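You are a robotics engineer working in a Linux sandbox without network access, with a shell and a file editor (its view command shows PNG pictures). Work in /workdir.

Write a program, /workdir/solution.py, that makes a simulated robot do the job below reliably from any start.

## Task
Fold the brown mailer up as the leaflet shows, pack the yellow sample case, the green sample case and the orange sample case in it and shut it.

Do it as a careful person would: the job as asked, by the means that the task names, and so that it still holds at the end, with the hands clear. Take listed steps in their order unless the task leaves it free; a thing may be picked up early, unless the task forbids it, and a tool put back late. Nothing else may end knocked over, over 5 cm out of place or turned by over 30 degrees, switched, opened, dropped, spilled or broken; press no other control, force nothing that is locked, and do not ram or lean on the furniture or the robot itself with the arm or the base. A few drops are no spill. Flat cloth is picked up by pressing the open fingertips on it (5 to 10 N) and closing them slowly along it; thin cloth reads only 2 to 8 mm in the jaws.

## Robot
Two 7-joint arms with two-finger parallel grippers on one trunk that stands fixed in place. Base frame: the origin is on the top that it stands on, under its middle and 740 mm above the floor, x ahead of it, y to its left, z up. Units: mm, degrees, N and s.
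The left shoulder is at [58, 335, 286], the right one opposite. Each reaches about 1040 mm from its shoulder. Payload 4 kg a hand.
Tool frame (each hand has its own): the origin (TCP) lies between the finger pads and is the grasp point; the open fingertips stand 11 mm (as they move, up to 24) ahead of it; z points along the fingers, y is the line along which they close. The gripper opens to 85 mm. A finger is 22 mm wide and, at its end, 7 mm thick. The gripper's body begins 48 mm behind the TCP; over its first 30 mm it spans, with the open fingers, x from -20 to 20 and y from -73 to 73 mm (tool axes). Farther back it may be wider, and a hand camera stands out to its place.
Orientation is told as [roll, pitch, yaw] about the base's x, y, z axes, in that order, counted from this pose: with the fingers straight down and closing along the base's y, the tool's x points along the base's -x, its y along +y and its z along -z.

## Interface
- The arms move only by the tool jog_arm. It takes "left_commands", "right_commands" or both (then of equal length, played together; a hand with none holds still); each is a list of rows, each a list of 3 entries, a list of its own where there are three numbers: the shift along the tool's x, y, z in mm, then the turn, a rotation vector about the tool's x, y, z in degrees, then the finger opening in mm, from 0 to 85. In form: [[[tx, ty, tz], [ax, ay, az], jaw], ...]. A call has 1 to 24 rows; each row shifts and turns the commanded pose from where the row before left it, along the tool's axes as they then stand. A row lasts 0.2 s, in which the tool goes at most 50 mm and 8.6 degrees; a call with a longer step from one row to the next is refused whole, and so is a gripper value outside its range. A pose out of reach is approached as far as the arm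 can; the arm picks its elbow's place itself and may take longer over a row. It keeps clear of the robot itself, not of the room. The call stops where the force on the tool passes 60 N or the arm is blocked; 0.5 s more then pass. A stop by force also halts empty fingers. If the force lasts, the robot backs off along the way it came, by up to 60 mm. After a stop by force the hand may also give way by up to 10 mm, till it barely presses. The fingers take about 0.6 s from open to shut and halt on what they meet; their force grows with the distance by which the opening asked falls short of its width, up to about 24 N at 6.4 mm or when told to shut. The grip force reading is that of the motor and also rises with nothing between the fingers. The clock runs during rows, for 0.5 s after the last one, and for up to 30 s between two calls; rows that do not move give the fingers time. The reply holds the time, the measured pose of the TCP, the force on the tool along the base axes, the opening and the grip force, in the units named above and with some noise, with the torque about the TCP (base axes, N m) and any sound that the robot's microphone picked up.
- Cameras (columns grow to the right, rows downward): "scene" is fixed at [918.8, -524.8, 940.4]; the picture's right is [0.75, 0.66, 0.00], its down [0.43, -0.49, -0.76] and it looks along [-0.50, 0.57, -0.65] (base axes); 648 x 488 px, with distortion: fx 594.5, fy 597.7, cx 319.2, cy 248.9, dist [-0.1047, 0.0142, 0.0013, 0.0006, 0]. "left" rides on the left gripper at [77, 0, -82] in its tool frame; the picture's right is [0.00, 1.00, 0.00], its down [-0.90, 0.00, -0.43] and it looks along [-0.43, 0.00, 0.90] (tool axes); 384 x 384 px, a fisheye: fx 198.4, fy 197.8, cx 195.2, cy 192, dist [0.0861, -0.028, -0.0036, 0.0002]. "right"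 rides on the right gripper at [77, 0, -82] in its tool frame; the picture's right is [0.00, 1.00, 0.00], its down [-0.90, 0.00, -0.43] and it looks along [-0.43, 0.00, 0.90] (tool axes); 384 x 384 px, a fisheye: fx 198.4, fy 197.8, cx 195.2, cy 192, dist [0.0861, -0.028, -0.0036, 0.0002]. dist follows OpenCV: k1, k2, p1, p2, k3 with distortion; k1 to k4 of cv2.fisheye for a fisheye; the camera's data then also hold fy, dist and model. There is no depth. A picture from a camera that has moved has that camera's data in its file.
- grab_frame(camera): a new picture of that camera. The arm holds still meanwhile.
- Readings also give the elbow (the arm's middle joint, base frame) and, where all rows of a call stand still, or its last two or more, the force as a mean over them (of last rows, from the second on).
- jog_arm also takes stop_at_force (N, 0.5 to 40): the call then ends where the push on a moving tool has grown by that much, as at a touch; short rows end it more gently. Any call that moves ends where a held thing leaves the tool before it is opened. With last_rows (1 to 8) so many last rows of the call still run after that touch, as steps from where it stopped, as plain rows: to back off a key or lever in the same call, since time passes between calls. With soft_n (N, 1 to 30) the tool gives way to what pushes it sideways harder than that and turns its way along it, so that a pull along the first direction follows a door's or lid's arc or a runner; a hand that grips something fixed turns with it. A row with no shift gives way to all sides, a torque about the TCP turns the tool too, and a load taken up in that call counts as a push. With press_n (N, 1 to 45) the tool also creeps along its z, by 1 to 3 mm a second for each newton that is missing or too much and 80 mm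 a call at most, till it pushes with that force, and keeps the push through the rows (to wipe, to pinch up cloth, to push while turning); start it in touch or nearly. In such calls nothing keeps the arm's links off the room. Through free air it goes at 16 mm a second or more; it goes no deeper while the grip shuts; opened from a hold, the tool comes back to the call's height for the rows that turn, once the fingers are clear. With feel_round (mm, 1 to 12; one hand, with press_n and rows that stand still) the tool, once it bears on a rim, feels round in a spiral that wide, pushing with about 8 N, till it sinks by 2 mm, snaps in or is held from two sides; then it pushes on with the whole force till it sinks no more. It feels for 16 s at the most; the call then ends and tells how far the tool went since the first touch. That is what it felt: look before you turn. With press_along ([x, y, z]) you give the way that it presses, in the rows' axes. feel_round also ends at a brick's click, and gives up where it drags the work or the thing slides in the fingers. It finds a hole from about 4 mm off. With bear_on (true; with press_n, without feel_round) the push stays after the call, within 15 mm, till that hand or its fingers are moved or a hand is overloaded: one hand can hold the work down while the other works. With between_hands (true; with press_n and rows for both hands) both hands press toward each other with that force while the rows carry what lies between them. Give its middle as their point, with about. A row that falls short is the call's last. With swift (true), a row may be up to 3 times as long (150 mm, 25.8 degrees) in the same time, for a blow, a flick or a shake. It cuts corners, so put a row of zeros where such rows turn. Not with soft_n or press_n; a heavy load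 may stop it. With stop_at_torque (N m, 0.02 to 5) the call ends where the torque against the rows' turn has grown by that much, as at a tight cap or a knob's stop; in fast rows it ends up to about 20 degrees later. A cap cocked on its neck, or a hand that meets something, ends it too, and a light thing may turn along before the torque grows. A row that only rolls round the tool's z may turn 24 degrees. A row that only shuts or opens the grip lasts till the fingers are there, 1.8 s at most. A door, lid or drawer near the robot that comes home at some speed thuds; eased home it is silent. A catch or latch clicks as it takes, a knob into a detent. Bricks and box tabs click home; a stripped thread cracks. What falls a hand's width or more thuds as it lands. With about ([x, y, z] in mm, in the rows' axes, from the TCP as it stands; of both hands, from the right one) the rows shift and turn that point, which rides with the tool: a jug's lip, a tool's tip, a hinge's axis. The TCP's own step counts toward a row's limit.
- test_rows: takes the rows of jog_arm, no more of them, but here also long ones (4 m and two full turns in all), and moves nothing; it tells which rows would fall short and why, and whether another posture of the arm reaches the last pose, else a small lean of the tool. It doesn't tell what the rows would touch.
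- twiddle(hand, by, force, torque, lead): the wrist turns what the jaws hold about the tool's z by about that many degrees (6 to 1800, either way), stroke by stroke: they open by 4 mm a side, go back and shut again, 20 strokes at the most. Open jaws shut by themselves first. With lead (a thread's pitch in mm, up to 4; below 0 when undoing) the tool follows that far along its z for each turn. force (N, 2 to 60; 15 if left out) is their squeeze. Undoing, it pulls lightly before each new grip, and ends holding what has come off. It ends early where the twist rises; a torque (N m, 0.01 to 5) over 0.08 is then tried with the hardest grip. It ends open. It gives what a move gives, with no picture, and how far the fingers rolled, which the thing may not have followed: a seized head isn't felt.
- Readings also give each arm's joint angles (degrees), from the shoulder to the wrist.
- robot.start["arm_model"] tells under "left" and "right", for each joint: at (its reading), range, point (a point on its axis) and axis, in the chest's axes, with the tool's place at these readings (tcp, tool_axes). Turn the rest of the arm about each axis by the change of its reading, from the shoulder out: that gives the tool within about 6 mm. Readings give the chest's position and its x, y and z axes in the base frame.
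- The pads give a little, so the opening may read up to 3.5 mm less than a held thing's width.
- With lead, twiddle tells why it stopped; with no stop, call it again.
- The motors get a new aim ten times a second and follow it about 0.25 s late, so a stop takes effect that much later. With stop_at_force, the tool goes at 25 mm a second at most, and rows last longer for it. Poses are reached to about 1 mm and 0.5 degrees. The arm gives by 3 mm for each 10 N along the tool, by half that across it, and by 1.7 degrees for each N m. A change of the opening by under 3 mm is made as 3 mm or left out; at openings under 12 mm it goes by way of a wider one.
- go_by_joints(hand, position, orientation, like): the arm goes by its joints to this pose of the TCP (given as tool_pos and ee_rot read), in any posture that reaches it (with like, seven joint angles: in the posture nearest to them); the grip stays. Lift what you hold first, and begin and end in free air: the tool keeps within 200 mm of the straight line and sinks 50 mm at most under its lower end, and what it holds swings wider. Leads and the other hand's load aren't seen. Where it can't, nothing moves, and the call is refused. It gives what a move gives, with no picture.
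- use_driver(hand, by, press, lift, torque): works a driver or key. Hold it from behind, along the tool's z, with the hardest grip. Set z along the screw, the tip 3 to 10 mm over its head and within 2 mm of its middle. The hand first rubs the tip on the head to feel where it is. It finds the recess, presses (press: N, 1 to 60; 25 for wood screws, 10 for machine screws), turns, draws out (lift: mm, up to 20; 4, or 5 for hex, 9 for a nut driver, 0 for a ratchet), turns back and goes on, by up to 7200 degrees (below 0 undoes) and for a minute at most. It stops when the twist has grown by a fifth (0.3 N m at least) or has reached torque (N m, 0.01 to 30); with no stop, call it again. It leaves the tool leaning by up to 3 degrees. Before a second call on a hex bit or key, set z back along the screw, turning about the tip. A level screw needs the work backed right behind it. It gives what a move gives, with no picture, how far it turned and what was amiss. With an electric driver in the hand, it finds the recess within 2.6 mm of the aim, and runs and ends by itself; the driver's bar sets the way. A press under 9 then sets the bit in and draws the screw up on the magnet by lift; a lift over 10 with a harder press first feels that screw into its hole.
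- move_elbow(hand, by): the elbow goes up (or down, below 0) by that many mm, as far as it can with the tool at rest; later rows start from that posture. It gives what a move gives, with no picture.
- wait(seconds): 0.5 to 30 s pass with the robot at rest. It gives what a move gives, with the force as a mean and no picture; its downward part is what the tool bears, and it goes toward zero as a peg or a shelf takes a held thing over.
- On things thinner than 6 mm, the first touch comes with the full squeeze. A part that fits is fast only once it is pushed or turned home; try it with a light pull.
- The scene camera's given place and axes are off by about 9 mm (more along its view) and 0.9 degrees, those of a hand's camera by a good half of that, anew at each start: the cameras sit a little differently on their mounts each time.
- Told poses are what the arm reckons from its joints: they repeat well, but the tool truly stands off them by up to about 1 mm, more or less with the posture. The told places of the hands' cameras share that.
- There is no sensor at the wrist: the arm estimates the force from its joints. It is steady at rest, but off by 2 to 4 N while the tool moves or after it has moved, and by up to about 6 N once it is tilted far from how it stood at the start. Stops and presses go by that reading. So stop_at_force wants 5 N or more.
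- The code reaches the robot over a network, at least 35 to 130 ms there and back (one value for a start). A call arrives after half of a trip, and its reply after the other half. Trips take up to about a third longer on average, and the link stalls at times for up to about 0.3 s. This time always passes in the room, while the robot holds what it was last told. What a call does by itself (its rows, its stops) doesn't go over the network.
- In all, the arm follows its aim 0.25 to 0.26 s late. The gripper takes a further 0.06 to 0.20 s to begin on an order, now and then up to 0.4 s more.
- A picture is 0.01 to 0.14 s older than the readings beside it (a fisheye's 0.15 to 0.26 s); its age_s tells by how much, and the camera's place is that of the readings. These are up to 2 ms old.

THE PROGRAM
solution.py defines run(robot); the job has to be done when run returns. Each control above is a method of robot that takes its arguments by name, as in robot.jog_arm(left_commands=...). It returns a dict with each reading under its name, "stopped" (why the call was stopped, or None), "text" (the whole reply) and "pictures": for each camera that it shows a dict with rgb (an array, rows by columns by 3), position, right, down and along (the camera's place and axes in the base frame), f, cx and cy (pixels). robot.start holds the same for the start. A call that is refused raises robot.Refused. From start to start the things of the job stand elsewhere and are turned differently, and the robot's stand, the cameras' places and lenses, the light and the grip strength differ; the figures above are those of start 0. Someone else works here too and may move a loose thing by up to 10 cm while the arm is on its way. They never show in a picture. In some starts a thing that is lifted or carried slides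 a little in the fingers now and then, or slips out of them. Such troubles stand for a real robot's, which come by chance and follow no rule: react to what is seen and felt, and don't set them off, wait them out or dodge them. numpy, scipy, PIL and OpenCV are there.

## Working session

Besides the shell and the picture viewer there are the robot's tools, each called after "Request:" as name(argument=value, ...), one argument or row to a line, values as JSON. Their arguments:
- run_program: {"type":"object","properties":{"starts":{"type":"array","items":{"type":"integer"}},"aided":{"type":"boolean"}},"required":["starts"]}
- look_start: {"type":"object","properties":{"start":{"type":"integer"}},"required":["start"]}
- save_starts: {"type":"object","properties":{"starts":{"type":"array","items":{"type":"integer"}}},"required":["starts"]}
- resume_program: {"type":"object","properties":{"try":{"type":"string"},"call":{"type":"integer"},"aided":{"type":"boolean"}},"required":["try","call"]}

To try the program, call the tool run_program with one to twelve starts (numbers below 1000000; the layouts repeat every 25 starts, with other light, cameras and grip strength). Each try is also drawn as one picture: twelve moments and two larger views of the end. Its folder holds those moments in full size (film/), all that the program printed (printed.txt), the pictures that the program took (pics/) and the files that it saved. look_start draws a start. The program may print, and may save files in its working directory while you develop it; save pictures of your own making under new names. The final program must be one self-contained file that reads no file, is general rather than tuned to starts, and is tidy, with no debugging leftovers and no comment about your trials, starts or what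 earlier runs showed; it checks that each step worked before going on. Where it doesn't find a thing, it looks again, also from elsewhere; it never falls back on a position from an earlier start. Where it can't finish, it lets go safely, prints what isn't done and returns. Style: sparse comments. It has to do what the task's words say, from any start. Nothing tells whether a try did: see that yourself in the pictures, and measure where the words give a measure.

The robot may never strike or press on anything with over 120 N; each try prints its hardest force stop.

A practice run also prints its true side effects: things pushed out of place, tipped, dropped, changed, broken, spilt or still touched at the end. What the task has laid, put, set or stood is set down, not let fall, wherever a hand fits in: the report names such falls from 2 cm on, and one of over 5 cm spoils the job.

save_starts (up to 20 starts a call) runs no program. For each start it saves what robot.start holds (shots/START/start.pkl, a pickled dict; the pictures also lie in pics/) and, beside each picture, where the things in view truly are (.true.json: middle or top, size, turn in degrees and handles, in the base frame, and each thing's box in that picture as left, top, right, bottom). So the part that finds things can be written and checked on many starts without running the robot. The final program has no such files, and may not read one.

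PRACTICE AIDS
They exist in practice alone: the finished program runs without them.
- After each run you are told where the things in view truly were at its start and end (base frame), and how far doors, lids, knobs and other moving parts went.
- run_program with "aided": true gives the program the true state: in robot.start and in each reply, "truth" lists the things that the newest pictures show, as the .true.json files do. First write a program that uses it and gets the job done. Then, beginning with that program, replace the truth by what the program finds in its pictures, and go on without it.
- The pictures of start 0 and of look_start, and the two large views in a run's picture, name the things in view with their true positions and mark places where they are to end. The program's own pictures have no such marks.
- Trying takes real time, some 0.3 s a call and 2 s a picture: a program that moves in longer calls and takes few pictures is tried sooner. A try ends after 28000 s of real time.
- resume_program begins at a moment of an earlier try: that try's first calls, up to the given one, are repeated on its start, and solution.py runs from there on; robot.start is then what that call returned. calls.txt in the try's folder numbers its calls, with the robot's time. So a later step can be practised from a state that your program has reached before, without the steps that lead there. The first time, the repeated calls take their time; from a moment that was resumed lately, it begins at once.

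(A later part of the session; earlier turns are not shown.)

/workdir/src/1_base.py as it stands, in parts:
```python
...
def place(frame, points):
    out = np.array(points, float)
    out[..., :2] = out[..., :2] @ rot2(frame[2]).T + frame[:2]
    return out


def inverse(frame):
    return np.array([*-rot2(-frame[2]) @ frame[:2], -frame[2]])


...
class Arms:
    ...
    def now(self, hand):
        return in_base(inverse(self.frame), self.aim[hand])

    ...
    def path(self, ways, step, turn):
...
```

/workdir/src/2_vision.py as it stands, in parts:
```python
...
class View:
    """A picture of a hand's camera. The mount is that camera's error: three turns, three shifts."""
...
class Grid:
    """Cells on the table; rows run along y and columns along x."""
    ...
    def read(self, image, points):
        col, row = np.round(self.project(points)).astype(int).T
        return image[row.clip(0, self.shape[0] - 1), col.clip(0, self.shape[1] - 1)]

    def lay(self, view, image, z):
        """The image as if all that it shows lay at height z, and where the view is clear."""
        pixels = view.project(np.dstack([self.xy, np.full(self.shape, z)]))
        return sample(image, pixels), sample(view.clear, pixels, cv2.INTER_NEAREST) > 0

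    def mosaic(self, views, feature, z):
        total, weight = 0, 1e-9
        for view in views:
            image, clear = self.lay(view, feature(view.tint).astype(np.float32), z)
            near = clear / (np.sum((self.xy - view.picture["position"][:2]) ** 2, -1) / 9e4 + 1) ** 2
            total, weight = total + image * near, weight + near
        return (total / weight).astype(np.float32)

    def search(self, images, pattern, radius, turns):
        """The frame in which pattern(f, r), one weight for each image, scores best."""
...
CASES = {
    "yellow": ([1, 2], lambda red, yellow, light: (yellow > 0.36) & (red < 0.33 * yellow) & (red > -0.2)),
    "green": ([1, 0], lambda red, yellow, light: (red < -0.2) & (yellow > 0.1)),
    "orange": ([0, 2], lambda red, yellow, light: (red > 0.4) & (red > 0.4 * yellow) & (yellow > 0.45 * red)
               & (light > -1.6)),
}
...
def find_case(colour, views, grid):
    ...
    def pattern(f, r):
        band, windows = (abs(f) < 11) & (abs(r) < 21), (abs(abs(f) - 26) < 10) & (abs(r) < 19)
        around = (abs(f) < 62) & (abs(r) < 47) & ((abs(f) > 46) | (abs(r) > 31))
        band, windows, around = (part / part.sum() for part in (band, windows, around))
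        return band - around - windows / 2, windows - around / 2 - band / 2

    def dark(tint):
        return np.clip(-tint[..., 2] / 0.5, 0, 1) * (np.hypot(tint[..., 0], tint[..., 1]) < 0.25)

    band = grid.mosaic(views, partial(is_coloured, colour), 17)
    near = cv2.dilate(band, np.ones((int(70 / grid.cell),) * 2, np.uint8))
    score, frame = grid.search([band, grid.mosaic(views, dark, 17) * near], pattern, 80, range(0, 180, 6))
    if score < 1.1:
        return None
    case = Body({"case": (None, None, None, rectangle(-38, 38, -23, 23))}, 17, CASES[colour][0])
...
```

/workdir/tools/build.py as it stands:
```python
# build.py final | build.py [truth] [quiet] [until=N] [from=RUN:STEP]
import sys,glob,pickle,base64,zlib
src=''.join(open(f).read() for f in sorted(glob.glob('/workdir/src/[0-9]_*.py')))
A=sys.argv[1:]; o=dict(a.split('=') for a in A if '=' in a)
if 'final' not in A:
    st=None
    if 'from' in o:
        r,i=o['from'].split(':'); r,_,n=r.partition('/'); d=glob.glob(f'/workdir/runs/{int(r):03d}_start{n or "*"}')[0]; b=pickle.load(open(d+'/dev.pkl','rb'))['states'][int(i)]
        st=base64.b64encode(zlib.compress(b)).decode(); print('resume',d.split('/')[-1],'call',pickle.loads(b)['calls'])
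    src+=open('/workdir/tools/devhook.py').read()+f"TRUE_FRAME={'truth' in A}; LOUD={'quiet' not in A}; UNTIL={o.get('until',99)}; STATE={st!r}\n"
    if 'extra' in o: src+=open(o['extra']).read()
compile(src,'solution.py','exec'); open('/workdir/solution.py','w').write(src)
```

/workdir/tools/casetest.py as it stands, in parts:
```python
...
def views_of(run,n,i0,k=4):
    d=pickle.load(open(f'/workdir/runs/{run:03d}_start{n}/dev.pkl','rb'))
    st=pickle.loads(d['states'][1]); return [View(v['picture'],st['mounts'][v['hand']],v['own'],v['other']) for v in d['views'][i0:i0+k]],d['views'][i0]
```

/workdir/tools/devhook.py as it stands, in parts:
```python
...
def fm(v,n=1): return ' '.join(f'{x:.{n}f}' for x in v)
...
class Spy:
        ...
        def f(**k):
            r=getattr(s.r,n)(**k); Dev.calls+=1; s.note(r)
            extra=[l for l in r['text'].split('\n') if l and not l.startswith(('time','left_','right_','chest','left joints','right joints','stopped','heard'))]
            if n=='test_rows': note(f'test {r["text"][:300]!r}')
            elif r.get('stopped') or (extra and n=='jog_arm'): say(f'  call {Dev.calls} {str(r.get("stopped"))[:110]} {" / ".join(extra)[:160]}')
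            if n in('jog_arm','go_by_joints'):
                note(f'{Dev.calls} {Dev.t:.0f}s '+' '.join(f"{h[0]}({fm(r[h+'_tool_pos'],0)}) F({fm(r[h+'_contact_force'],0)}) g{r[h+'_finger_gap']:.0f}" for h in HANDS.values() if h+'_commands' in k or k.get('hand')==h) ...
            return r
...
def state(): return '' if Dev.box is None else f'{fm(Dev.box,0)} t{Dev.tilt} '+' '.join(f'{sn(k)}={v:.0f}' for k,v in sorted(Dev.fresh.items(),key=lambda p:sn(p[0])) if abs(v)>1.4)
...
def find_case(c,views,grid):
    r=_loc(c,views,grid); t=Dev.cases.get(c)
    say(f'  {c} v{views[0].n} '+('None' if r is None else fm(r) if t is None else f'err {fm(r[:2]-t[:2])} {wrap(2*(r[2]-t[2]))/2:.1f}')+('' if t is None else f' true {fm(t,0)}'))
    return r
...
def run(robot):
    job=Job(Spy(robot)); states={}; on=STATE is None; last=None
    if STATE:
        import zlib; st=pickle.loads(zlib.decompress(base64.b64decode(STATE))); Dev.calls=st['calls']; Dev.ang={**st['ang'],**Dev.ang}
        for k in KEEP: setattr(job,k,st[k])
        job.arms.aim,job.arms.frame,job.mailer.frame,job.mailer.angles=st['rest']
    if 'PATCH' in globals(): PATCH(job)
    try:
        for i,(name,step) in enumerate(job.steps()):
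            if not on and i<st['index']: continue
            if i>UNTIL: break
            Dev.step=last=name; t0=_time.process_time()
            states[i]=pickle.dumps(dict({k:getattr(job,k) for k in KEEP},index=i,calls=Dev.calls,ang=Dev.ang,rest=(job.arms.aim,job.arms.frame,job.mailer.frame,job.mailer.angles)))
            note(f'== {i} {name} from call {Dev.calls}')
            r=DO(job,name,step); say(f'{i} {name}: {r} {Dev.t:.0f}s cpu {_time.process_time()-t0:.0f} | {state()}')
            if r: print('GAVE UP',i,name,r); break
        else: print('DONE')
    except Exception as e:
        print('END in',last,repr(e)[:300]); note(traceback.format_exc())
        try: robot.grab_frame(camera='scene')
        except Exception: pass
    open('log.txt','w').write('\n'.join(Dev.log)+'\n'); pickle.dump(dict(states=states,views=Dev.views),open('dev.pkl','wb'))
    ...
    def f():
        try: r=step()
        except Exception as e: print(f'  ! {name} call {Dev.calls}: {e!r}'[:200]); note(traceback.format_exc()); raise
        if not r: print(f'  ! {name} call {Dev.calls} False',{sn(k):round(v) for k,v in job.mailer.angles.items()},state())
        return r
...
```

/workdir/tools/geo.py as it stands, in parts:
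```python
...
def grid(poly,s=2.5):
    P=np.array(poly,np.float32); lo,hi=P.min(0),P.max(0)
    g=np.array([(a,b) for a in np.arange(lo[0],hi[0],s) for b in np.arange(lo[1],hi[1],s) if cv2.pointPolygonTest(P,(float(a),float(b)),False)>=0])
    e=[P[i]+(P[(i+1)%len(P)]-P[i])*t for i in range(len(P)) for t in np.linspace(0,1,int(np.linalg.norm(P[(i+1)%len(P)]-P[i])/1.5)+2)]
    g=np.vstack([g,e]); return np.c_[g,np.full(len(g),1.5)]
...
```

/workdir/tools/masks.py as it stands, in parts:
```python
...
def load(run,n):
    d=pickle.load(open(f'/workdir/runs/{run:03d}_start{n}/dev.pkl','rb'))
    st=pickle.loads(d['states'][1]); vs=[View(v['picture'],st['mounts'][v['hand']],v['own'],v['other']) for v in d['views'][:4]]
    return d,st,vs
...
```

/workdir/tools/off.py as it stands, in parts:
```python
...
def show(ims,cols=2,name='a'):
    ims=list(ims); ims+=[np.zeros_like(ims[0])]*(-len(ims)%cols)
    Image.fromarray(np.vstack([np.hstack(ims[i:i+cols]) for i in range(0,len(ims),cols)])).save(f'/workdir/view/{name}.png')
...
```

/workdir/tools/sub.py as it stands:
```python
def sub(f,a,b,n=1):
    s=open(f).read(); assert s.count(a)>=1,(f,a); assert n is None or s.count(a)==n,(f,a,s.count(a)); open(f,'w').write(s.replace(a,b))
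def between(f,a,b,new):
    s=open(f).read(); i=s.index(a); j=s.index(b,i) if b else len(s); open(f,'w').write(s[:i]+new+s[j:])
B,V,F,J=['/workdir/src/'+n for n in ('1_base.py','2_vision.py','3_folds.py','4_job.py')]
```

```bash
cd /workdir && for d in runs/049_* runs/054_* runs/055_*; do echo -n "$(basename $d) "; grep -A5 '== 9 lock' $d/log.txt | sed -n '2p;4,6p' | sed 's/.*| //' | cut -c1-44 | tr '\n' '|'; echo; done; echo; for d in runs/054_* runs/055_*; do echo -n "$(basename $d) "; grep -A9 '== 5 fold' $d/log.txt | grep ' r(' | sed -n '5p' | cut -c1-80; done
```

```text
049_start26 329 95 2 t11 B=91 F=90 be+=95 fe+=92 fe-=91 |328 92 2 t0 B=91 F=90 be+=95 fe+=92 fe-=91 i|328 92 2 t0 B=91 F=90 be+=95 be-=92 fe+=92 f|328 92 2 t0 B=91 F=90 be+=95 be-=92 fe+=92 f|
049_start53 328 87 0 t12 B=91 F=90 be+=96 fe+=90 fe-=92 |329 85 0 t0 B=91 F=90 be+=96 fe+=90 fe-=92 i|328 85 0 t0 B=91 F=90 be+=96 be-=91 fe+=90 f|328 84 0 t0 B=90 F=90 be+=96 be-=91 fe+=90 f|
049_start56 331 93 2 t12 B=90 F=90 be+=96 fe+=91 fe-=90 |331 90 2 t0 B=89 F=90 be+=96 be-=87 fe+=91 i|331 90 2 t0 B=89 F=90 be+=96 be-=88 fe+=91 f|331 90 2 t0 B=89 F=90 be+=96 be-=90 fe+=91 f|
049_start60 332 93 2 t12 B=91 F=90 be+=96 fe+=91 fe-=92 |332 91 2 t0 B=91 F=90 be+=96 fe+=91 fe-=92 i|332 91 2 t0 B=91 F=90 be+=96 be-=91 fe+=91 f|332 91 2 t0 B=91 F=90 be+=96 be-=91 fe+=91 f|
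049_start62 324 92 0 t12 B=88 F=90 be+=100 fe+=89 fe-=94|324 89 0 t1 B=88 F=89 be+=100 fe+=89 i-=8 o-|324 89 0 t0 B=88 F=89 be+=100 be-=88 fe+=89 |324 89 0 t0 B=88 F=90 be+=100 be-=90 fe+=88 |
049_start63 326 92 2 t12 B=91 F=90 be+=94 fe+=90 fe-=93 |327 88 2 t1 B=90 F=90 be+=94 fe+=90 fe-=93 i|326 89 2 t0 B=90 F=90 be+=94 be-=91 fe+=90 f|326 89 2 t0 B=90 F=90 be+=93 be-=91 fe+=90 f|
049_start65 330 92 1 t11 B=91 F=90 be+=96 fe+=92 fe-=91 |329 89 1 t0 B=91 F=90 be+=96 fe+=92 fe-=91 i|329 89 0 t0 B=91 F=90 be+=96 be-=91 fe+=92 f|329 88 1 t0 B=91 F=90 be+=96 be-=91 fe+=92 f|
049_start67 330 96 0 t12 B=89 F=90 be+=99 fe+=89 fe-=93 |331 94 0 t0 B=89 F=90 be+=99 be-=87 fe+=89 i|331 94 0 t0 B=89 F=90 be+=99 be-=88 fe+=89 f|330 93 0 t0 B=89 F=90 be+=99 be-=90 fe+=89 f|
049_start68   call 171 None stops so far: 1, the hardest|  call 172 None stops so far: 1, the hardest|325 87 2 t12 B=91 F=90 be+=96 fe+=90 o+=10|  call 173 None stops so far: 1, the hardest|
049_start69 328 90 2 t11 B=91 F=90 be+=94 fe+=89 fe-=92 |328 87 2 t0 B=91 F=90 be+=94 fe+=89 i-=8 o-=|329 87 2 t0 B=91 F=90 be+=94 be-=91 fe+=89 f|329 88 2 t0 B=91 F=90 be+=94 be-=91 fe+=89 f|
049_start70 329 94 1 t11 B=91 F=90 be+=96 fe+=88 fe-=92 |329 91 2 t0 B=91 F=90 be+=96 fe+=88 i-=8 o-=|329 91 1 t0 B=91 F=90 be+=96 be-=90 fe+=88 f|329 90 2 t0 B=91 F=90 be+=96 be-=90 fe+=88 f|
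049_start73 332 95 1 t12 B=89 F=90 be+=96 fe+=91 fe-=92 |332 92 1 t0 B=89 F=90 be+=96 fe+=91 fe-=92 i|332 92 1 t0 B=89 F=89 be+=96 be-=89 fe+=91 f|332 92 1 t0 B=89 F=90 be+=96 be-=90 fe+=91 f|
054_start63 323 91 1 t12 B=89 F=90 be+=94 fe+=89 fe-=93 |323 88 1 t1 B=89 F=89 be+=94 fe+=89 i-=7 o-=|323 88 1 t1 B=88 F=89 be+=94 be-=89 fe+=89 f|322 89 1 t0 B=88 F=90 be+=94 be-=90 fe+=89 f|
054_start65 328 91 1 t11 B=92 F=90 be+=96 fe+=91 fe-=91 |328 88 1 t0 B=91 F=90 be+=96 fe+=91 i-=8 o-=|328 88 1 t0 B=91 F=90 be+=96 be-=91 fe+=91 f|328 88 1 t0 B=91 F=90 be+=96 be-=91 fe+=91 f|
055_start52 325 89 1 t12 B=90 F=90 be+=95 fe+=91 fe-=91 |325 86 1 t0 B=90 F=90 be+=95 fe+=91 fe-=91 i|325 86 1 t0 B=90 F=90 be+=95 be-=91 fe+=91 f|325 86 1 t0 B=90 F=90 be+=95 be-=91 fe+=91 f|
055_start54 322 93 0 t11 B=91 F=90 be+=98 fe+=89 fe-=93 |323 91 0 t0 B=91 F=90 be+=98 fe+=89 i-=7 o-=|322 91 0 t0 B=91 F=90 be+=98 be-=90 fe+=89 f|322 91 0 t0 B=91 F=90 be+=98 be-=90 fe+=89 f|
055_start57 323 91 1 t12 B=91 F=90 be+=95 fe+=90 fe-=92 |324 88 1 t1 B=91 F=90 be+=95 fe+=90 fe-=92 i|323 88 1 t0 B=91 F=90 be+=95 be-=91 fe+=90 f|323 88 1 t0 B=90 F=90 be+=95 be-=90 fe+=90 f|
055_start59 325 91 -1 t11 B=88 F=90 be+=97 fe+=89 fe-=93|324 89 -1 t0 B=88 F=90 be+=97 fe+=89 i-=7 o-|324 89 -1 t0 B=88 F=90 be+=97 be-=89 fe+=89 |324 89 -1 t0 B=88 F=90 be+=97 be-=90 fe+=89 |
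055_start60 330 96 1 t12 B=89 F=90 be+=95 fe+=90 fe-=91 |331 93 1 t1 B=89 F=90 be+=95 fe+=90 i-=8 o-=|330 93 1 t0 B=89 F=90 be+=95 be-=91 fe+=90 f|330 93 1 t0 B=89 F=90 be+=95 be-=91 fe+=90 f|
055_start61 330 91 2 t12 B=91 F=90 be+=96 fe+=91 fe-=93 |331 88 2 t0 B=91 F=90 be+=96 fe+=91 fe-=93 i|330 88 2 t0 B=91 F=90 be+=96 be-=91 fe+=91 f|330 88 2 t0 B=91 F=90 be+=96 be-=91 fe+=91 f|
055_start66   call 155 None stops so far: 1, the hardest|  call 156 None stops so far: 1, the hardest|330 94 -1 t12 B=92 F=90 be+=97 fe+=90 o+=10|  call 157 None stops so far: 1, the hardest|
055_start68 323 86 2 t12 B=90 F=90 be+=96 fe+=90 fe-=93 |323 83 3 t0 B=90 F=90 be+=96 fe+=90 fe-=93 i|323 83 3 t0 B=90 F=90 be+=96 be-=91 fe+=90 f|323 84 2 t0 B=90 F=90 be+=96 be-=91 fe+=90 f|
055_start72 327 94 2 t12 B=91 F=90 be+=96 fe+=92 fe-=92 |327 90 2 t1 B=91 F=90 be+=96 fe+=92 fe-=92 i|327 90 2 t0 B=90 F=90 be+=96 be-=92 fe+=92 f|327 90 2 t0 B=90 F=90 be+=96 be-=91 fe+=92 f|
055_start73 329 90 -1 t12 B=90 F=90 be+=97 fe+=90 fe-=93|329 88 0 t0 B=90 F=90 be+=97 fe+=90 fe-=93 i|329 88 -1 t0 B=90 F=90 be+=97 be-=91 fe+=90 |329 88 -1 t0 B=90 F=90 be+=97 be-=91 fe+=90 |

054_start63 80 176s r(331 -95 21) F(2 -1 12) g72  | 327 91 1 t0 B=38 F=82
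054_start65 87 193s r(330 -96 22) F(-1 -2 13) g71  | 329 92 0 t0 B=38 F=83 fe+=-6 fe-=-6
055_start52 69 156s r(326 -96 22) F(2 -0 13) g71  | 328 91 -1 t0 B=38 F=82 fe-=-5
055_start54 76 165s r(326 -95 22) F(0 -3 13) g72  | 327 91 -1 t0 B=38 F=82 fe-=-4
055_start57 55 132s r(327 -95 22) F(-0 -3 15) g71  | 326 92 0 t0 B=38 F=82
055_start59 94 210s r(324 -96 21) F(0 1 13) g72  | 326 92 -1 t0 B=38 F=82
055_start60 80 178s r(333 -94 21) F(1 1 13) g72  | 328 94 1 t0 B=38 F=82
055_start61 69 159s r(334 -95 21) F(-1 -1 12) g71  | 328 91 1 t0 B=38 F=81
055_start66 83 174s r(326 -96 23) F(0 -0 -2) g70  | 326 93 0 t0 B=37 F=82 fe+=-3 fe-=-3
055_start68 73 170s r(330 -98 21) F(0 1 12) g72  | 325 88 1 t0 B=38 F=82
055_start72 62 148s r(330 -95 21) F(-1 -2 13) g71  | 329 93 1 t0 B=38 F=82
055_start73 62 150s r(324 -95 22) F(1 -3 8) g71  | 326 92 -1 t0 B=38 F=82
```

```bash
cd /workdir && ls tools; ls runs/055_start66 runs/055_start66/pics | head -30; cat tools/lg; sed -n '/== 9 lock/,/fit v31/p' runs/055_start66/log.txt | grep -v 'stops so far' | sed 's/^\([0-9]*\) .*| /\1 /' | head -9
```

```text
build.py
cam.py
casetest.py
dev.py
devhook.py
dry.py
edge.py
edges.json
geo.py
last.sh
layouts.py
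lg
lib0.py
lib1.py
lib2.py
margin.py
masks.py
mk.sh
mont.py
off.py
old_solution.py
plan.py
sheet.py
sub.py
tints.py
x_retuck.py
runs/055_start66:
calls.txt
dev.pkl
film
film.png
log.txt
pics
printed.txt
solution.py

runs/055_start66/pics:
000_left.json
000_left.png
000_right.json
000_right.png
000_scene.json
000_scene.png
007_left.json
007_left.png
008_right.json
008_right.png
011_left.json
011_left.png
012_right.json
012_right.png
015_left.json
015_left.png
016_right.json
016_right.png
019_left.json
#!/bin/bash
# lg RUN_startN 'from pattern' [lines]
sed -n "/$2/,\$p" /workdir/runs/$1/log.txt | grep -v -E "^  File|^    |None stops so far|^Traceback|^$" | sed -E 's/ (be|fe|i|o|t)[+-]=[-0-9]+//g' | cut -c1-150 | head -${3:-30}
== 9 lock the right side wall from call 154
155 330 94 0 t12 B=92 F=90 be+=97 fe+=90 fe-=94 o+=10
156 330 94 -1 t12 B=92 F=90 be+=97 fe+=90 o+=10
157 330 91 0 t0 B=91 F=90 be+=97 fe+=90 i-=8 o-=19 t-=8
158 329 91 0 t0 B=81 F=90 be+=97 be-=90 fe+=90 fe-=94 i-=6 o-=78 t-=7 w-=3
159 329 91 0 t0 B=82 F=90 be+=97 be-=90 fe+=90 fe-=94 i-=94 o-=90 t-=66 w-=3
160 330 91 0 t0 B=82 F=90 be+=97 be-=90 fe+=90 fe-=90 i-=114 o-=90 t-=66 w-=3
161 330 91 0 t0 F=90 be+=97 be-=88 fe+=90 fe-=89 i-=66 o-=56 t-=37 w-=3
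162 329 91 0 t0 F=90 be+=97 be-=88 fe+=90 fe-=89 i-=75 o-=36 t-=41 w-=3
```

```bash
cd /workdir && cat > tools/x_fine.py <<'E'
def PATCH(job):
    _move=job.arms.move
    def move(ways,step=33,turn=8.5,dwell=0,touch=None):
        if step!=15: return _move(ways,step,turn,dwell,touch)
        for p in job.arms.path(ways,step,turn):
            _move({h:[q] for h,q in p.items()},step,turn)
            print(fm(job.arms.now(-1),0),'|',state())
        job.robot.grab_frame(camera='scene')
        raise SystemExit
    job.arms.move=move
E
sed -i 's/    except Exception as e:\n        print(.END/XX/' tools/devhook.py
python3 - <<'E'
exec(open('/workdir/tools/sub.py').read())
sub('/workdir/tools/devhook.py',"""    except Exception as e:
        print('END in'""","""    except BaseException as e:
        print('END in'""")
E
python3 tools/build.py quiet from=55/66:9 until=9 extra=tools/x_fine.py
```

```text
resume 055_start66 call 154
```

Request:
resume_program(
  try="055_start66",
  call=154,
  aided=true,
)

```text
start 66: the program ran to its end; ended at 394 s after 20 calls; force stops 1, the hardest at 60 N; side effects: mailer front is still touched; mailer left inner is still touched; picture: runs/056_start66/film.png
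truly, at the start (base frame, mm): brown mailer middle [212.0, 74.0, 2.0], turned 62.0 degrees; yellow sample case middle [255.0, -215.0, 9.0], turned -144.0 degrees; brown mailer inside top [208.0, 76.0, 3.0], turned 62.0 degrees; green sample case middle [106.0, -217.0, 9.0], turned 77.0 degrees; orange sample case middle [209.0, 365.0, 9.0], turned 146.0 degrees; brown mailer right inner wall middle [307.0, 249.0, 2.0], turned to 0.0 degrees (shut 90.0, open 0.0); brown mailer right wall top middle [291.0, 219.0, 2.0], turned to 0.0 degrees (shut 90.0, open 0.0); brown mailer right front ear middle [343.0, 138.0, 2.0], turned to -0.0 degrees (shut 90.0, open 0.0); brown mailer left front ear middle [229.0, -71.0, 2.0], turned to -0.0 degrees (shut 90.0, open 0.0); brown mailer right outer wall middle [274.0, 188.0, 2.0], turned to -0.0 degrees (shut 90.0, open 0.0); brown mailer front wall middle [287.0, 33.0, 2.0], turned to 0.0 degrees (shut 90.0, open 0.0); brown mailer right back ear middle [195.0, 218.0, 2.0], turned to 0.0 degrees (shut 90.0, open 0.0); brown mailer left outer wall middle [150.0, -41.0, 2.0], turned to -0.0 degrees (shut 90.0, open 0.0); brown mailer left wall top middle [133.0, -71.0, 2.0], turned to 0.0 degrees (shut 90.0, open 0.0); red cord reel middle [260.0, -425.0, 15.0], turned 90.0 degrees; brown mailer left inner wall middle [117.0, -101.0, 2.0], turned to 0.0 degrees (shut 90.0, open 0.0)
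truly, at the end (base frame, mm): brown mailer middle [329.0, 91.0, 2.0], turned 90.0 degrees; yellow sample case middle [255.0, -215.0, 9.0], turned -144.0 degrees; brown mailer inside top [325.0, 91.0, 3.0], turned 90.0 degrees; green sample case middle [106.0, -217.0, 9.0], turned 77.0 degrees; orange sample case middle [209.0, 365.0, 9.0], turned 146.0 degrees; brown mailer left inner wall middle [328.0, -19.0, 102.0], turned to 5.7 degrees (shut 90.0, open 0.0); brown mailer front wall middle [384.0, 91.0, 34.0], turned to 89.3 degrees (shut 90.0, open 0.0); brown mailer right front ear middle [361.0, 186.0, 33.0], turned to 89.7 degrees (shut 90.0, open 0.0); brown mailer left lid wing middle [277.0, -18.0, 117.0], turned to 0.5 degrees (shut 90.0, open 0.0); brown mailer left wall top middle [328.0, -19.0, 67.0], turned to 6.3 degrees (shut 90.0, open 0.0); brown mailer right back ear middle [300.0, 184.0, 31.0], turned to 96.9 degrees (shut 90.0, open 0.0); brown mailer left outer wall middle [328.0, -13.0, 33.0], turned to 79.2 degrees (shut 90.0, open 0.0); brown mailer left front ear middle [359.0, -2.0, 33.0], turned to 93.7 degrees (shut 90.0, open 0.0); brown mailer right outer wall middle [331.0, 221.0, 2.0], turned to 0.8 degrees (shut 90.0, open 0.0); brown mailer back wall middle [276.0, 92.0, 33.0], turned to 90.9 degrees (shut 90.0, open 0.0); brown mailer lid middle [278.0, 92.0, 117.0], turned to 1.2 degrees (shut 90.0, open 0.0)
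truly, parts that move: brown mailer right inner wall turns from 90 (shut) to 0 (open) degrees: 0 at the start, 0 to 0 on the way, -0 at the end; brown mailer right wall top turns from 90 (shut) to 0 (open) degrees: 0 at the start, 0 to 1.2 on the way, 1.1 at the end; brown mailer right front ear turns from 90 (shut) to 0 (open) degrees: -0 at the start, -15.7 to 155.6 on the way, 89.7 at the end; brown mailer left front ear turns from 90 (shut) to 0 (open) degrees: -0 at the start, -15.7 to 161.7 on the way, 93.7 at the end; brown mailer right outer wall turns from 90 (shut) to 0 (open) degrees: -0 at the start, -0 to 10.4 on the way, 0.8 at the end; brown mailer front wall turns from 90 (shut) to 0 (open) degrees: 0 at the start, -1.4 to 142.2 on the way, 89.3 at the end; brown mailer right back ear turns from 90 (shut) to 0 (open) degrees: 0 at the start, -71.8 to 166.9 on the way, 96.9 at the end; brown mailer left outer wall turns from 90 (shut) to 0 (open) degrees: -0 at the start, -0 to 79.2 on the way, 79.2 at the end
0 -212 41 -180 10 -45 0 | 330 91 0 t0 B=91 F=90 be+=97 fe+=90 i-=7 o-=20 t-=8
0 -207 50 -180 10 -45 0 | 329 91 0 t0 B=91 F=89 be+=97 fe+=90 i-=8 o-=23 t-=9
0 -203 58 -180 10 -45 0 | 330 91 0 t0 B=91 F=89 be+=97 fe+=90 i-=8 o-=28 t-=9
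0 -197 66 -180 10 -45 0 | 330 91 0 t0 B=91 F=89 be+=97 fe+=90 fe-=94 i-=8 o-=32 t-=9
0 -191 74 -180 10 -45 0 | 330 91 0 t0 B=91 F=89 be+=97 fe+=90 fe-=94 i-=8 o-=37 t-=8
0 -184 80 -180 10 -45 0 | 329 91 0 t0 B=91 F=89 be+=97 fe+=90 fe-=94 i-=8 o-=41 t-=8
0 -178 87 -180 10 -45 0 | 329 91 0 t0 B=91 F=89 be+=97 be-=90 fe+=90 fe-=94 i-=7 o-=45 t-=8
0 -171 92 -180 10 -45 0 | 329 91 -1 t0 B=91 F=89 be+=97 be-=90 fe+=90 fe-=94 i-=7 o-=49 t-=8
0 -164 97 -180 10 -45 0 | 329 91 0 t0 B=91 F=89 be+=97 be-=90 fe+=90 fe-=94 i-=7 o-=53 t-=8
0 -156 101 -180 10 -45 0 | 329 91 0 t0 B=91 F=89 be+=97 be-=90 fe+=90 fe-=94 i-=7 o-=57 t-=8
0 -148 105 -180 10 -45 0 | 329 91 0 t0 B=91 F=89 be+=97 be-=90 fe+=90 fe-=94 i-=7 o-=61 t-=8
0 -140 107 -180 10 -45 0 | 329 91 -1 t0 B=91 F=89 be+=97 be-=90 fe+=90 fe-=94 i-=6 o-=66 t-=7
0 -132 110 -180 10 -45 0 | 329 91 0 t0 B=91 F=89 be+=97 be-=90 fe+=90 fe-=94 i-=6 o-=70 t-=7
0 -123 112 -180 10 -45 0 | 329 91 -1 t0 B=91 F=89 be+=97 be-=90 fe+=90 fe-=94 i-=6 o-=75 t-=6
0 -114 113 -180 10 -45 0 | 329 91 -1 t0 B=91 F=89 be+=97 be-=90 fe+=90 fe-=94 i-=6 o-=79 t-=6
END in lock the right side wall SystemExit()
```

```bash
cd /workdir && cat tools/casetest.py tools/off.py; cat tools/masks.py | head -30
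```

```text
exec(open('/workdir/tools/masks.py').read().split("if __name__")[0])
def views_of(run,n,i0,k=4):
    d=pickle.load(open(f'/workdir/runs/{run:03d}_start{n}/dev.pkl','rb'))
    st=pickle.loads(d['states'][1]); return [View(v['picture'],st['mounts'][v['hand']],v['own'],v['other']) for v in d['views'][i0:i0+k]],d['views'][i0]
import sys,glob,json,time,pickle,numpy as np,cv2
from PIL import Image
for f in sorted(glob.glob('/workdir/src/[0-9]_*.py')): exec(compile(open(f).read(),f,'exec'))
sys.path.insert(0,'/workdir/tools')
from layouts import things
class Fake:
    def __init__(s,st): s.start=st
def start_views(n):
    st=pickle.load(open(f'/workdir/shots/{n}/start.pkl','rb')); a=Arms(Fake(st))
    return [View(st['pictures'][HANDS[h]],np.zeros(6),a.aim[h],a.aim[-h]) for h in HANDS]
def draw(view,body=None,span=2,z=2):
    im=view.picture['rgb'].copy(); im[view.clear==0]=im[view.clear==0]//2+np.array([0,0,50],np.uint8)
    im=cv2.resize(im,None,fx=z,fy=z,interpolation=cv2.INTER_CUBIC)
    if body is not None:
        c=body.cover(view.project,view.clear.shape,z); cs,_=cv2.findContours(c,cv2.RETR_LIST,cv2.CHAIN_APPROX_NONE); cv2.drawContours(im,cs,-1,(0,255,255),1)
        i,n,t,k=find_edges(body,view,span); p=view.project(body.points()); m=((p+p[body.after])/2)[i]; e=t-np.sum(m*n,1)
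        for q,d in zip(m+n*e[:,None],e): cv2.circle(im,tuple(np.round((q+.5)*z-.5).astype(int).tolist()),1,(0,200,0) if abs(d)<1.5 else (255,0,0),-1)
    return im
def show(ims,cols=2,name='a'):
    ims=list(ims); ims+=[np.zeros_like(ims[0])]*(-len(ims)%cols)
    Image.fromarray(np.vstack([np.hstack(ims[i:i+cols]) for i in range(0,len(ims),cols)])).save(f'/workdir/view/{name}.png')
def fm(v,n=1): return ' '.join(f'{x:.{n}f}' for x in v)
exec(open('/workdir/tools/off.py').read())
def load(run,n):
    d=pickle.load(open(f'/workdir/runs/{run:03d}_start{n}/dev.pkl','rb'))
    st=pickle.loads(d['states'][1]); vs=[View(v['picture'],st['mounts'][v['hand']],v['own'],v['other']) for v in d['views'][:4]]
    return d,st,vs
def rgbmap(vs):
    tot=0;w=1e-9
    for v in vs:
        im,cl=TABLE.lay(v,v.rgb,0); near=cl/(np.sum((TABLE.xy-v.picture['position'][:2])**2,-1)/9e4+1)**2
        tot=tot+im*near[...,None]; w=w+near
    return (tot/w[...,None]).astype(np.uint8)
def up(im,z=1.5): return cv2.resize(np.ascontiguousarray(im.transpose(1,0,2)[::-1,::-1]),None,fx=z,fy=z,interpolation=cv2.INTER_NEAREST)
if __name__=='__main__':
    ims=[]
    for a in sys.argv[1:]:
        d,st,vs=load(*map(int,a.split('/'))); m=rgbmap(vs); k=m.copy(); k[st['clutter']]=(255,0,0); k[st['bare']]=k[st['bare']]//2+np.array([0,100,0],np.uint8)
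        ims+=[up(m),up(k)]
    show(ims,2)
```

```bash
cd /workdir && cat > tools/casescore.py <<'E'
exec(open('/workdir/tools/casetest.py').read())
import re
def scores(colour,views,grid):
    out=[]; _s=Grid.search
    def s(self,images,pattern,radius,turns):
        out.append((images,pattern,radius,turns)); return _s(self,images,pattern,radius,turns)
    Grid.search=s; find_case(colour,views,grid); Grid.search=_s
    return out[0]
if __name__=='__main__':
  for d in sorted(glob.glob('/workdir/runs/04[9]_*')+glob.glob('/workdir/runs/05[345]_*')+[x for a in sys.argv[1:] for x in glob.glob(f'/workdir/runs/{a}_*')]):
    run,n=map(int,re.findall(r'(\d+)_start(\d+)',d)[0])
    if run==49 and n in(65,63,68,73,60) or run==53: continue
    vs,v0=views_of(run,n,0); g=Grid(-100,480,-460,600,4); line=f'{run}/{n} '
    for c in CASES:
        images,pattern,radius,turns=scores(c,vs,g); t=v0['cases'][c]; near=np.linalg.norm(g.xy-t[:2],axis=-1)<60
        a=g.search([i*near for i in images],pattern,radius,turns); b=g.search([i*~near for i in images],pattern,radius,turns)
        line+=f'| {c[0]} {a[0]:.2f} vs {b[0]:.2f} @{fm(b[1][:2],0):9s}'
    print(line)
E
python3 tools/casescore.py; python3 - <<'E'
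exec(open('/workdir/tools/casetest.py').read())
vs,v0=views_of(55,72,0); show([cv2.resize(v.picture['rgb'],None,fx=1.5,fy=1.5) for v in (vs[1],vs[3])])
E
```

```text
49/26 | y 1.70 vs 0.79 @124 -412 | g 1.72 vs 0.17 @4 -284   | o 1.67 vs 0.02 @236 340  
49/53 | y 1.68 vs 0.00 @244 -276 | g 1.84 vs 0.30 @72 -256  | o 1.74 vs 0.07 @140 412  
49/56 | y 1.72 vs 0.91 @120 -404 | g 1.76 vs 0.12 @16 -192  | o 1.15 vs 0.01 @192 416  
49/62 | y 1.68 vs 0.88 @112 -456 | g 1.73 vs 0.41 @20 -260  | o 1.59 vs 0.06 @112 336  
49/67 | y 1.84 vs 0.96 @116 -408 | g 1.80 vs 0.20 @20 -244  | o 1.76 vs 0.04 @164 524  
49/69 | y 1.72 vs 0.20 @152 -268 | g 1.68 vs 0.24 @40 -272  | o 1.69 vs 0.19 @156 -424 
49/70 | y 1.73 vs 0.94 @116 -404 | g 1.91 vs 0.01 @236 -140 | o 1.68 vs 0.05 @144 -288 
54/63 | y 1.72 vs 0.07 @300 -256 | g 1.84 vs 0.08 @100 -312 | o 1.68 vs 0.04 @304 344  
54/65 | y 1.84 vs 0.02 @244 -176 | g 1.69 vs 0.20 @-56 -164 | o 1.70 vs 0.04 @264 256  
55/52 | y 1.60 vs 0.89 @124 -412 | g 1.78 vs 0.23 @-20 -196 | o 1.45 vs 0.05 @184 484  
55/54 | y 1.63 vs 0.85 @128 -404 | g 1.79 vs 0.09 @76 -80   | o 1.64 vs 0.04 @196 440  
55/57 | y 1.69 vs 1.10 @124 -448 | g 1.69 vs 0.04 @112 -184 | o 1.26 vs 0.10 @164 -372 
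55/59 | y 1.78 vs 0.80 @120 -408 | g 1.80 vs 0.21 @72 -296  | o 1.75 vs 0.03 @160 500  
55/60 | y 1.69 vs 0.99 @124 -408 | g 1.79 vs 0.17 @-8 -212  | o 1.59 vs 0.05 @208 384  
55/61 | y 1.74 vs 0.85 @124 -412 | g 1.76 vs 0.40 @52 -260  | o 1.75 vs 0.11 @256 -308 
55/66 | y 1.62 vs 0.04 @196 -148 | g 1.76 vs 0.23 @28 -252  | o 1.67 vs 0.04 @252 440  
55/68 | y 1.56 vs 0.14 @272 -412 | g 1.70 vs 0.23 @72 -288  | o 1.83 vs 0.02 @308 364  
55/72 | y 1.11 vs 1.17 @124 -448 | g 1.29 vs 0.04 @84 -260  | o 1.83 vs 0.04 @208 260  
55/73 | y 1.78 vs 0.83 @116 -408 | g 1.69 vs 0.31 @68 -280  | o 1.55 vs 0.18 @252 -312 
```

View /workdir/view/a.png

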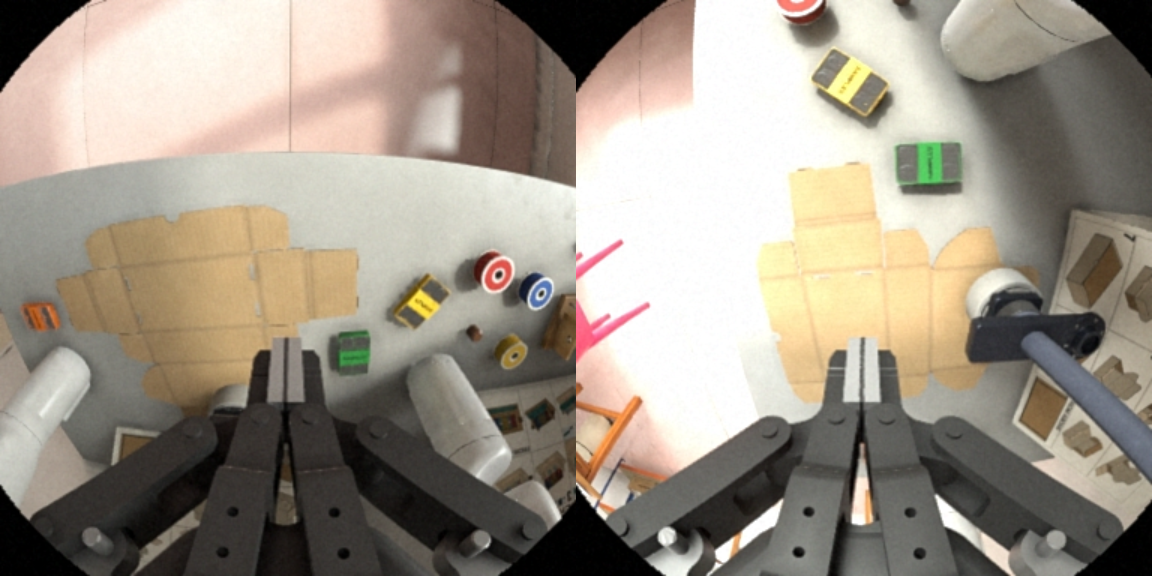

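```bash
cd /workdir && cat > tools/cs2.py <<'E'
exec(open('/workdir/tools/casescore.py').read().split("if __name__")[0])
data=[]
for d in sorted(glob.glob('/workdir/runs/04[9]_*')+glob.glob('/workdir/runs/05[45]_*')):
    run,n=map(int,re.findall(r'(\d+)_start(\d+)',d)[0])
    if run==49 and n in(65,63,68,73,60): continue
    vs,v0=views_of(run,n,0); data.append((f'{run}/{n}',vs,v0))
g=Grid(-100,480,-460,600,4)
def mk(wb,wd):
    def pattern(f, r):
        band, windows = (abs(f) < 11) & (abs(r) < 21), (abs(abs(f) - 26) < 10) & (abs(r) < 19)
        around = (abs(f) < 62) & (abs(r) < 47) & ((abs(f) > 46) | (abs(r) > 31))
        band, windows, around = (part / part.sum() for part in (band, windows, around))
        return band - around - windows *wb, windows - around *wd - band / 2
    return pattern
def dark0(tint): return np.clip(-tint[..., 2] / 0.5, 0, 1) * (np.hypot(tint[..., 0], tint[..., 1]) < 0.25)
def feats(vs,c,mode):
    band=g.mosaic(vs,partial(is_coloured,c),17); near=cv2.dilate(band,np.ones((17,17),np.uint8))
    if mode==0: dk=g.mosaic(vs,dark0,17)
    else:
        light=g.mosaic(vs,lambda t:t[...,2],17); grey=g.mosaic(vs,lambda t:np.hypot(t[...,0],t[...,1])<0.25,17)
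        dk=np.clip(cv2.morphologyEx(light,cv2.MORPH_BLACKHAT,np.ones((15,15),np.uint8))/mode,0,1)*grey
    return [band,dk*near]
for mode,wb,wd in ((0,.5,.5),(0,1,1),(0.6,.5,.5),(0.6,1,1),(0.8,1,1),(0.8,1,.5)):
    out={c:[] for c in CASES}
    for name,vs,v0 in data:
        for c in CASES:
            im=feats(vs,c,mode); near=np.linalg.norm(g.xy-v0['cases'][c][:2],axis=-1)<60
            out[c].append((g.search([i*near for i in im],mk(wb,wd),80,range(0,180,12))[0],g.search([i*~near for i in im],mk(wb,wd),80,range(0,180,12))[0]))
    print(mode,wb,wd,' | '.join(f"{c[0]} true {fm(np.sort(np.array(v)[:,0])[:3],2)} false {fm(np.sort(np.array(v)[:,1])[-3:],2)}" for c,v in out.items()))
E
python3 tools/cs2.py
```

```text
0 0.5 0.5 y true 1.11 1.53 1.60 false 0.99 1.07 1.15 | g true 1.29 1.68 1.69 false 0.30 0.34 0.35 | o true 1.15 1.22 1.43 false 0.11 0.18 0.19
0 1 1 y true 1.08 1.46 1.51 false 0.82 0.94 1.00 | g true 1.25 1.40 1.40 false 0.30 0.32 0.34 | o true 1.10 1.16 1.34 false 0.11 0.17 0.18
0.6 0.5 0.5 y true 1.67 1.67 1.68 false 0.91 0.93 0.97 | g true 1.19 1.39 1.43 false 0.16 0.17 0.18 | o true 1.07 1.23 1.34 false 0.06 0.11 0.19
0.6 1 1 y true 1.56 1.57 1.57 false 0.75 0.84 0.86 | g true 1.12 1.30 1.37 false 0.16 0.17 0.18 | o true 1.05 1.18 1.30 false 0.06 0.11 0.18
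0.8 1 1 y true 1.43 1.44 1.45 false 0.75 0.83 0.84 | g true 1.09 1.22 1.27 false 0.12 0.13 0.14 | o true 0.89 1.06 1.15 false 0.05 0.11 0.17
0.8 1 0.5 y true 1.48 1.52 1.52 false 0.81 0.86 0.87 | g true 1.14 1.27 1.30 false 0.12 0.13 0.14 | o true 0.91 1.09 1.18 false 0.05 0.11 0.17
```

```bash
cd /workdir && cat > tools/cs3.py <<'E'
exec(open('/workdir/tools/cs2.py').read().split("for mode,wb")[0])
for name,vs,v0 in data:
    for c in CASES:
        im=feats(vs,c,0.6); t=v0['cases'][c]; f,r=np.moveaxis(place(inverse(t[:3]),g.xy),-1,0)
        a,b=mk(1,1)(f,r); s=(a*im[0]).sum(),(b*im[1]).sum()
        if sum(s)<1.3:
            band=(abs(f) < 9) & (abs(r) < 19); win=(abs(abs(f) - 26) < 8) & (abs(r) < 17)
            print(name,c,fm(t[:3],0),fm(s,2))
            for v in vs:
                im2,cl=g.lay(v,v.tint,17)
                if cl[band].mean()>.5: print('    band',fm(np.median(im2[band],0),2),'win',fm(np.median(im2[win],0),2),'rgb',fm(np.median(g.lay(v,v.rgb,17)[0][band],0),0))
E
python3 tools/cs3.py
```

```text
49/56 orange 193 459 65 0.42 0.64
    band 0.52 0.85 -0.42 win 0.14 0.04 -0.68 rgb 249 142 56
    band 0.35 0.66 -0.22 win 0.06 0.01 -0.67 rgb 252 172 83
55/52 orange 220 407 52 0.70 0.58
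    band 0.60 0.94 -0.46 win 0.09 0.02 -0.75 rgb 231 116 40
    band 0.56 0.81 -0.45 win 0.26 0.14 -0.67 rgb 242 132 56
    band 0.42 0.66 -0.24 win 0.05 0.01 -0.66 rgb 251 151 70
55/57 orange 297 413 151 0.56 0.65
    band 0.54 0.92 -0.31 win 0.14 0.05 -0.75 rgb 245 136 45
    band 0.37 0.66 -0.13 win 0.05 0.01 -0.62 rgb 251 162 71
55/73 green -2 -219 -167 0.98 0.11
    band -0.52 0.50 -1.13 win -0.09 0.10 -1.00 rgb 37 66 35
    band -0.67 0.60 -0.88 win 0.00 0.03 -0.93 rgb 37 73 33
```

```bash
cd /workdir && python3 - <<'E'
exec(open('/workdir/tools/sub.py').read())
sub(V,'''        return band - around - windows / 2, windows - around / 2 - band / 2

    def dark(tint):
        return np.clip(-tint[..., 2] / 0.5, 0, 1) * (np.hypot(tint[..., 0], tint[..., 1]) < 0.25)

    band = grid.mosaic(views, partial(is_coloured, colour), 17)
    near = cv2.dilate(band, np.ones((int(70 / grid.cell),) * 2, np.uint8))
    score, frame = grid.search([band, grid.mosaic(views, dark, 17) * near], pattern, 80, range(0, 180, 6))
    if score < 1.1:
''','''        return band - around - windows, windows - around - band / 2

    band = grid.mosaic(views, partial(is_coloured, colour), 17)
    grey = grid.mosaic(views, lambda tint: np.hypot(tint[..., 0], tint[..., 1]) < 0.25, 17)
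    light = grid.mosaic(views, lambda tint: tint[..., 2], 17)
    block = np.ones((int(66 / grid.cell) | 1,) * 2, np.uint8)
    dark = np.clip((cv2.morphologyEx(light, cv2.MORPH_CLOSE, block).clip(0) - light) / 0.6, 0, 1)
    score, frame = grid.search([band, dark * grey * cv2.dilate(band, block)], pattern, 80, range(0, 180, 6))
    if score < 1.05:
''')
sub(V,'''lambda red, yellow, light: (red > 0.4) & (red > 0.4 * yellow) & (yellow > 0.45 * red)
               & (light > -1.6)),''','''lambda red, yellow, light: (red > np.interp(light, [-0.5, -0.2], [0.4, 0.3]))
               & (red > 0.4 * yellow) & (yellow > 0.45 * red) & (light > -1.6)),''')
E
python3 tools/casescore.py
cat > tools/cs4.py <<'E'
# all close views used by look_at
exec(open('/workdir/tools/casescore.py').read().split("if __name__")[0])
res={c:[] for c in CASES}
for d in sorted(x for a in (sys.argv[1:] or ['049','054','055']) for x in glob.glob(f'/workdir/runs/{a}_*')):
    D=pickle.load(open(d+'/dev.pkl','rb')); st=pickle.loads(D['states'][1])
    for c,i in re.findall(r'  (\w+) v(\d+) (?:err|None)',open(d+'/log.txt').read()):
        v=D['views'][int(i)]
        if v['own'][2]>200 or c not in CASES: continue
        t=v['cases'][c]; vs=[View(v['picture'],st['mounts'][v['hand']],v['own'],v['other'])]; g=Grid(t[0]-170,t[0]+170,t[1]-170,t[1]+170,2)
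        a=scores(c,vs,g); s,f=g.search(*a); f2=find_case(c,vs,g)
        res[c].append((round(float(s),2),d[-11:],i,round(float(np.linalg.norm(f[:2]-t[:2]))),None if f2 is None else round(float(np.linalg.norm(f2[:2]-t[:2])),1)))
for c,v in res.items(): print(c,len(v),sorted(v)[:5],'worst err',max(x[4] or 0 for x in v))
E
python3 tools/cs4.py
```

```text
49/26 | y 1.60 vs 0.55 @148 -412 | g 1.52 vs 0.15 @8 -284   | o 1.65 vs 0.01 @248 488  
49/53 | y 1.61 vs 0.01 @200 -244 | g 1.73 vs 0.29 @72 -256  | o 1.63 vs 0.06 @140 412  
49/56 | y 1.70 vs 0.62 @120 -404 | g 1.58 vs 0.10 @16 -192  | o 1.63 vs 0.01 @124 508  
49/62 | y 1.67 vs 0.83 @112 -456 | g 1.53 vs 0.37 @20 -260  | o 1.46 vs 0.06 @104 352  
49/67 | y 1.75 vs 0.76 @116 -408 | g 1.69 vs 0.17 @20 -244  | o 1.66 vs 0.04 @156 472  
49/69 | y 1.55 vs 0.19 @152 -268 | g 1.41 vs 0.23 @40 -272  | o 1.55 vs 0.17 @156 -424 
49/70 | y 1.63 vs 0.64 @116 -408 | g 1.86 vs 0.02 @176 -204 | o 1.62 vs 0.05 @148 -288 
54/63 | y 1.70 vs 0.10 @300 -256 | g 1.74 vs 0.06 @100 -312 | o 1.61 vs 0.03 @304 348  
54/65 | y 1.76 vs 0.05 @244 -176 | g 1.48 vs 0.17 @-16 -36  | o 1.62 vs 0.05 @264 256  
55/52 | y 1.57 vs 0.67 @124 -412 | g 1.60 vs 0.20 @-20 -196 | o 1.64 vs 0.04 @184 484  
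55/54 | y 1.57 vs 0.68 @148 -416 | g 1.67 vs 0.07 @76 -80   | o 1.57 vs 0.03 @164 480  
55/57 | y 1.61 vs 0.95 @124 -448 | g 1.68 vs 0.04 @128 -172 | o 1.61 vs 0.09 @164 -376 
55/59 | y 1.71 vs 0.61 @120 -408 | g 1.68 vs 0.19 @72 -296  | o 1.69 vs 0.03 @164 448  
55/60 | y 1.58 vs 0.74 @124 -404 | g 1.67 vs 0.14 @-8 -212  | o 1.52 vs 0.04 @204 384  
55/61 | y 1.60 vs 0.61 @72 -428  | g 1.58 vs 0.38 @52 -260  | o 1.67 vs 0.12 @256 -308 
55/66 | y 1.62 vs 0.03 @224 -192 | g 1.59 vs 0.23 @28 -252  | o 1.59 vs 0.02 @216 420  
55/68 | y 1.66 vs 0.14 @264 -408 | g 1.44 vs 0.22 @72 -288  | o 1.77 vs 0.04 @308 364  
55/72 | y 1.63 vs 1.04 @124 -448 | g 1.79 vs 0.06 @180 -200 | o 1.78 vs 0.03 @212 264  
55/73 | y 1.72 vs 0.58 @120 -388 | g 1.41 vs 0.29 @68 -280  | o 1.47 vs 0.18 @252 -312 
yellow 30 [(0.93, '055_start72', '29', 0, None), (1.16, '055_start59', '6', 4, 2.2), (1.36, '049_start26', '31', 2, 1.6), (1.38, '055_start68', '28', 3, 1.6), (1.42, '049_start69', '31', 0, 1.7)] worst err 3.2
green 48 [(1.46, '054_start65', '37', 2, 3.1), (1.46, '054_start65', '38', 2, 2.7), (1.47, '049_start65', '41', 2, 2.8), (1.47, '049_start68', '42', 2, 1.2), (1.47, '055_start68', '33', 2, 1.0)] worst err 4.0
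orange 33 [(0.18, '049_start68', '48', 118, None), (0.22, '049_start63', '42', 145, None), (0.34, '049_start65', '47', 61, None), (1.41, '049_start60', '48', 4, 1.9), (1.42, '055_start60', '41', 4, 1.9)] worst err 2.3
```

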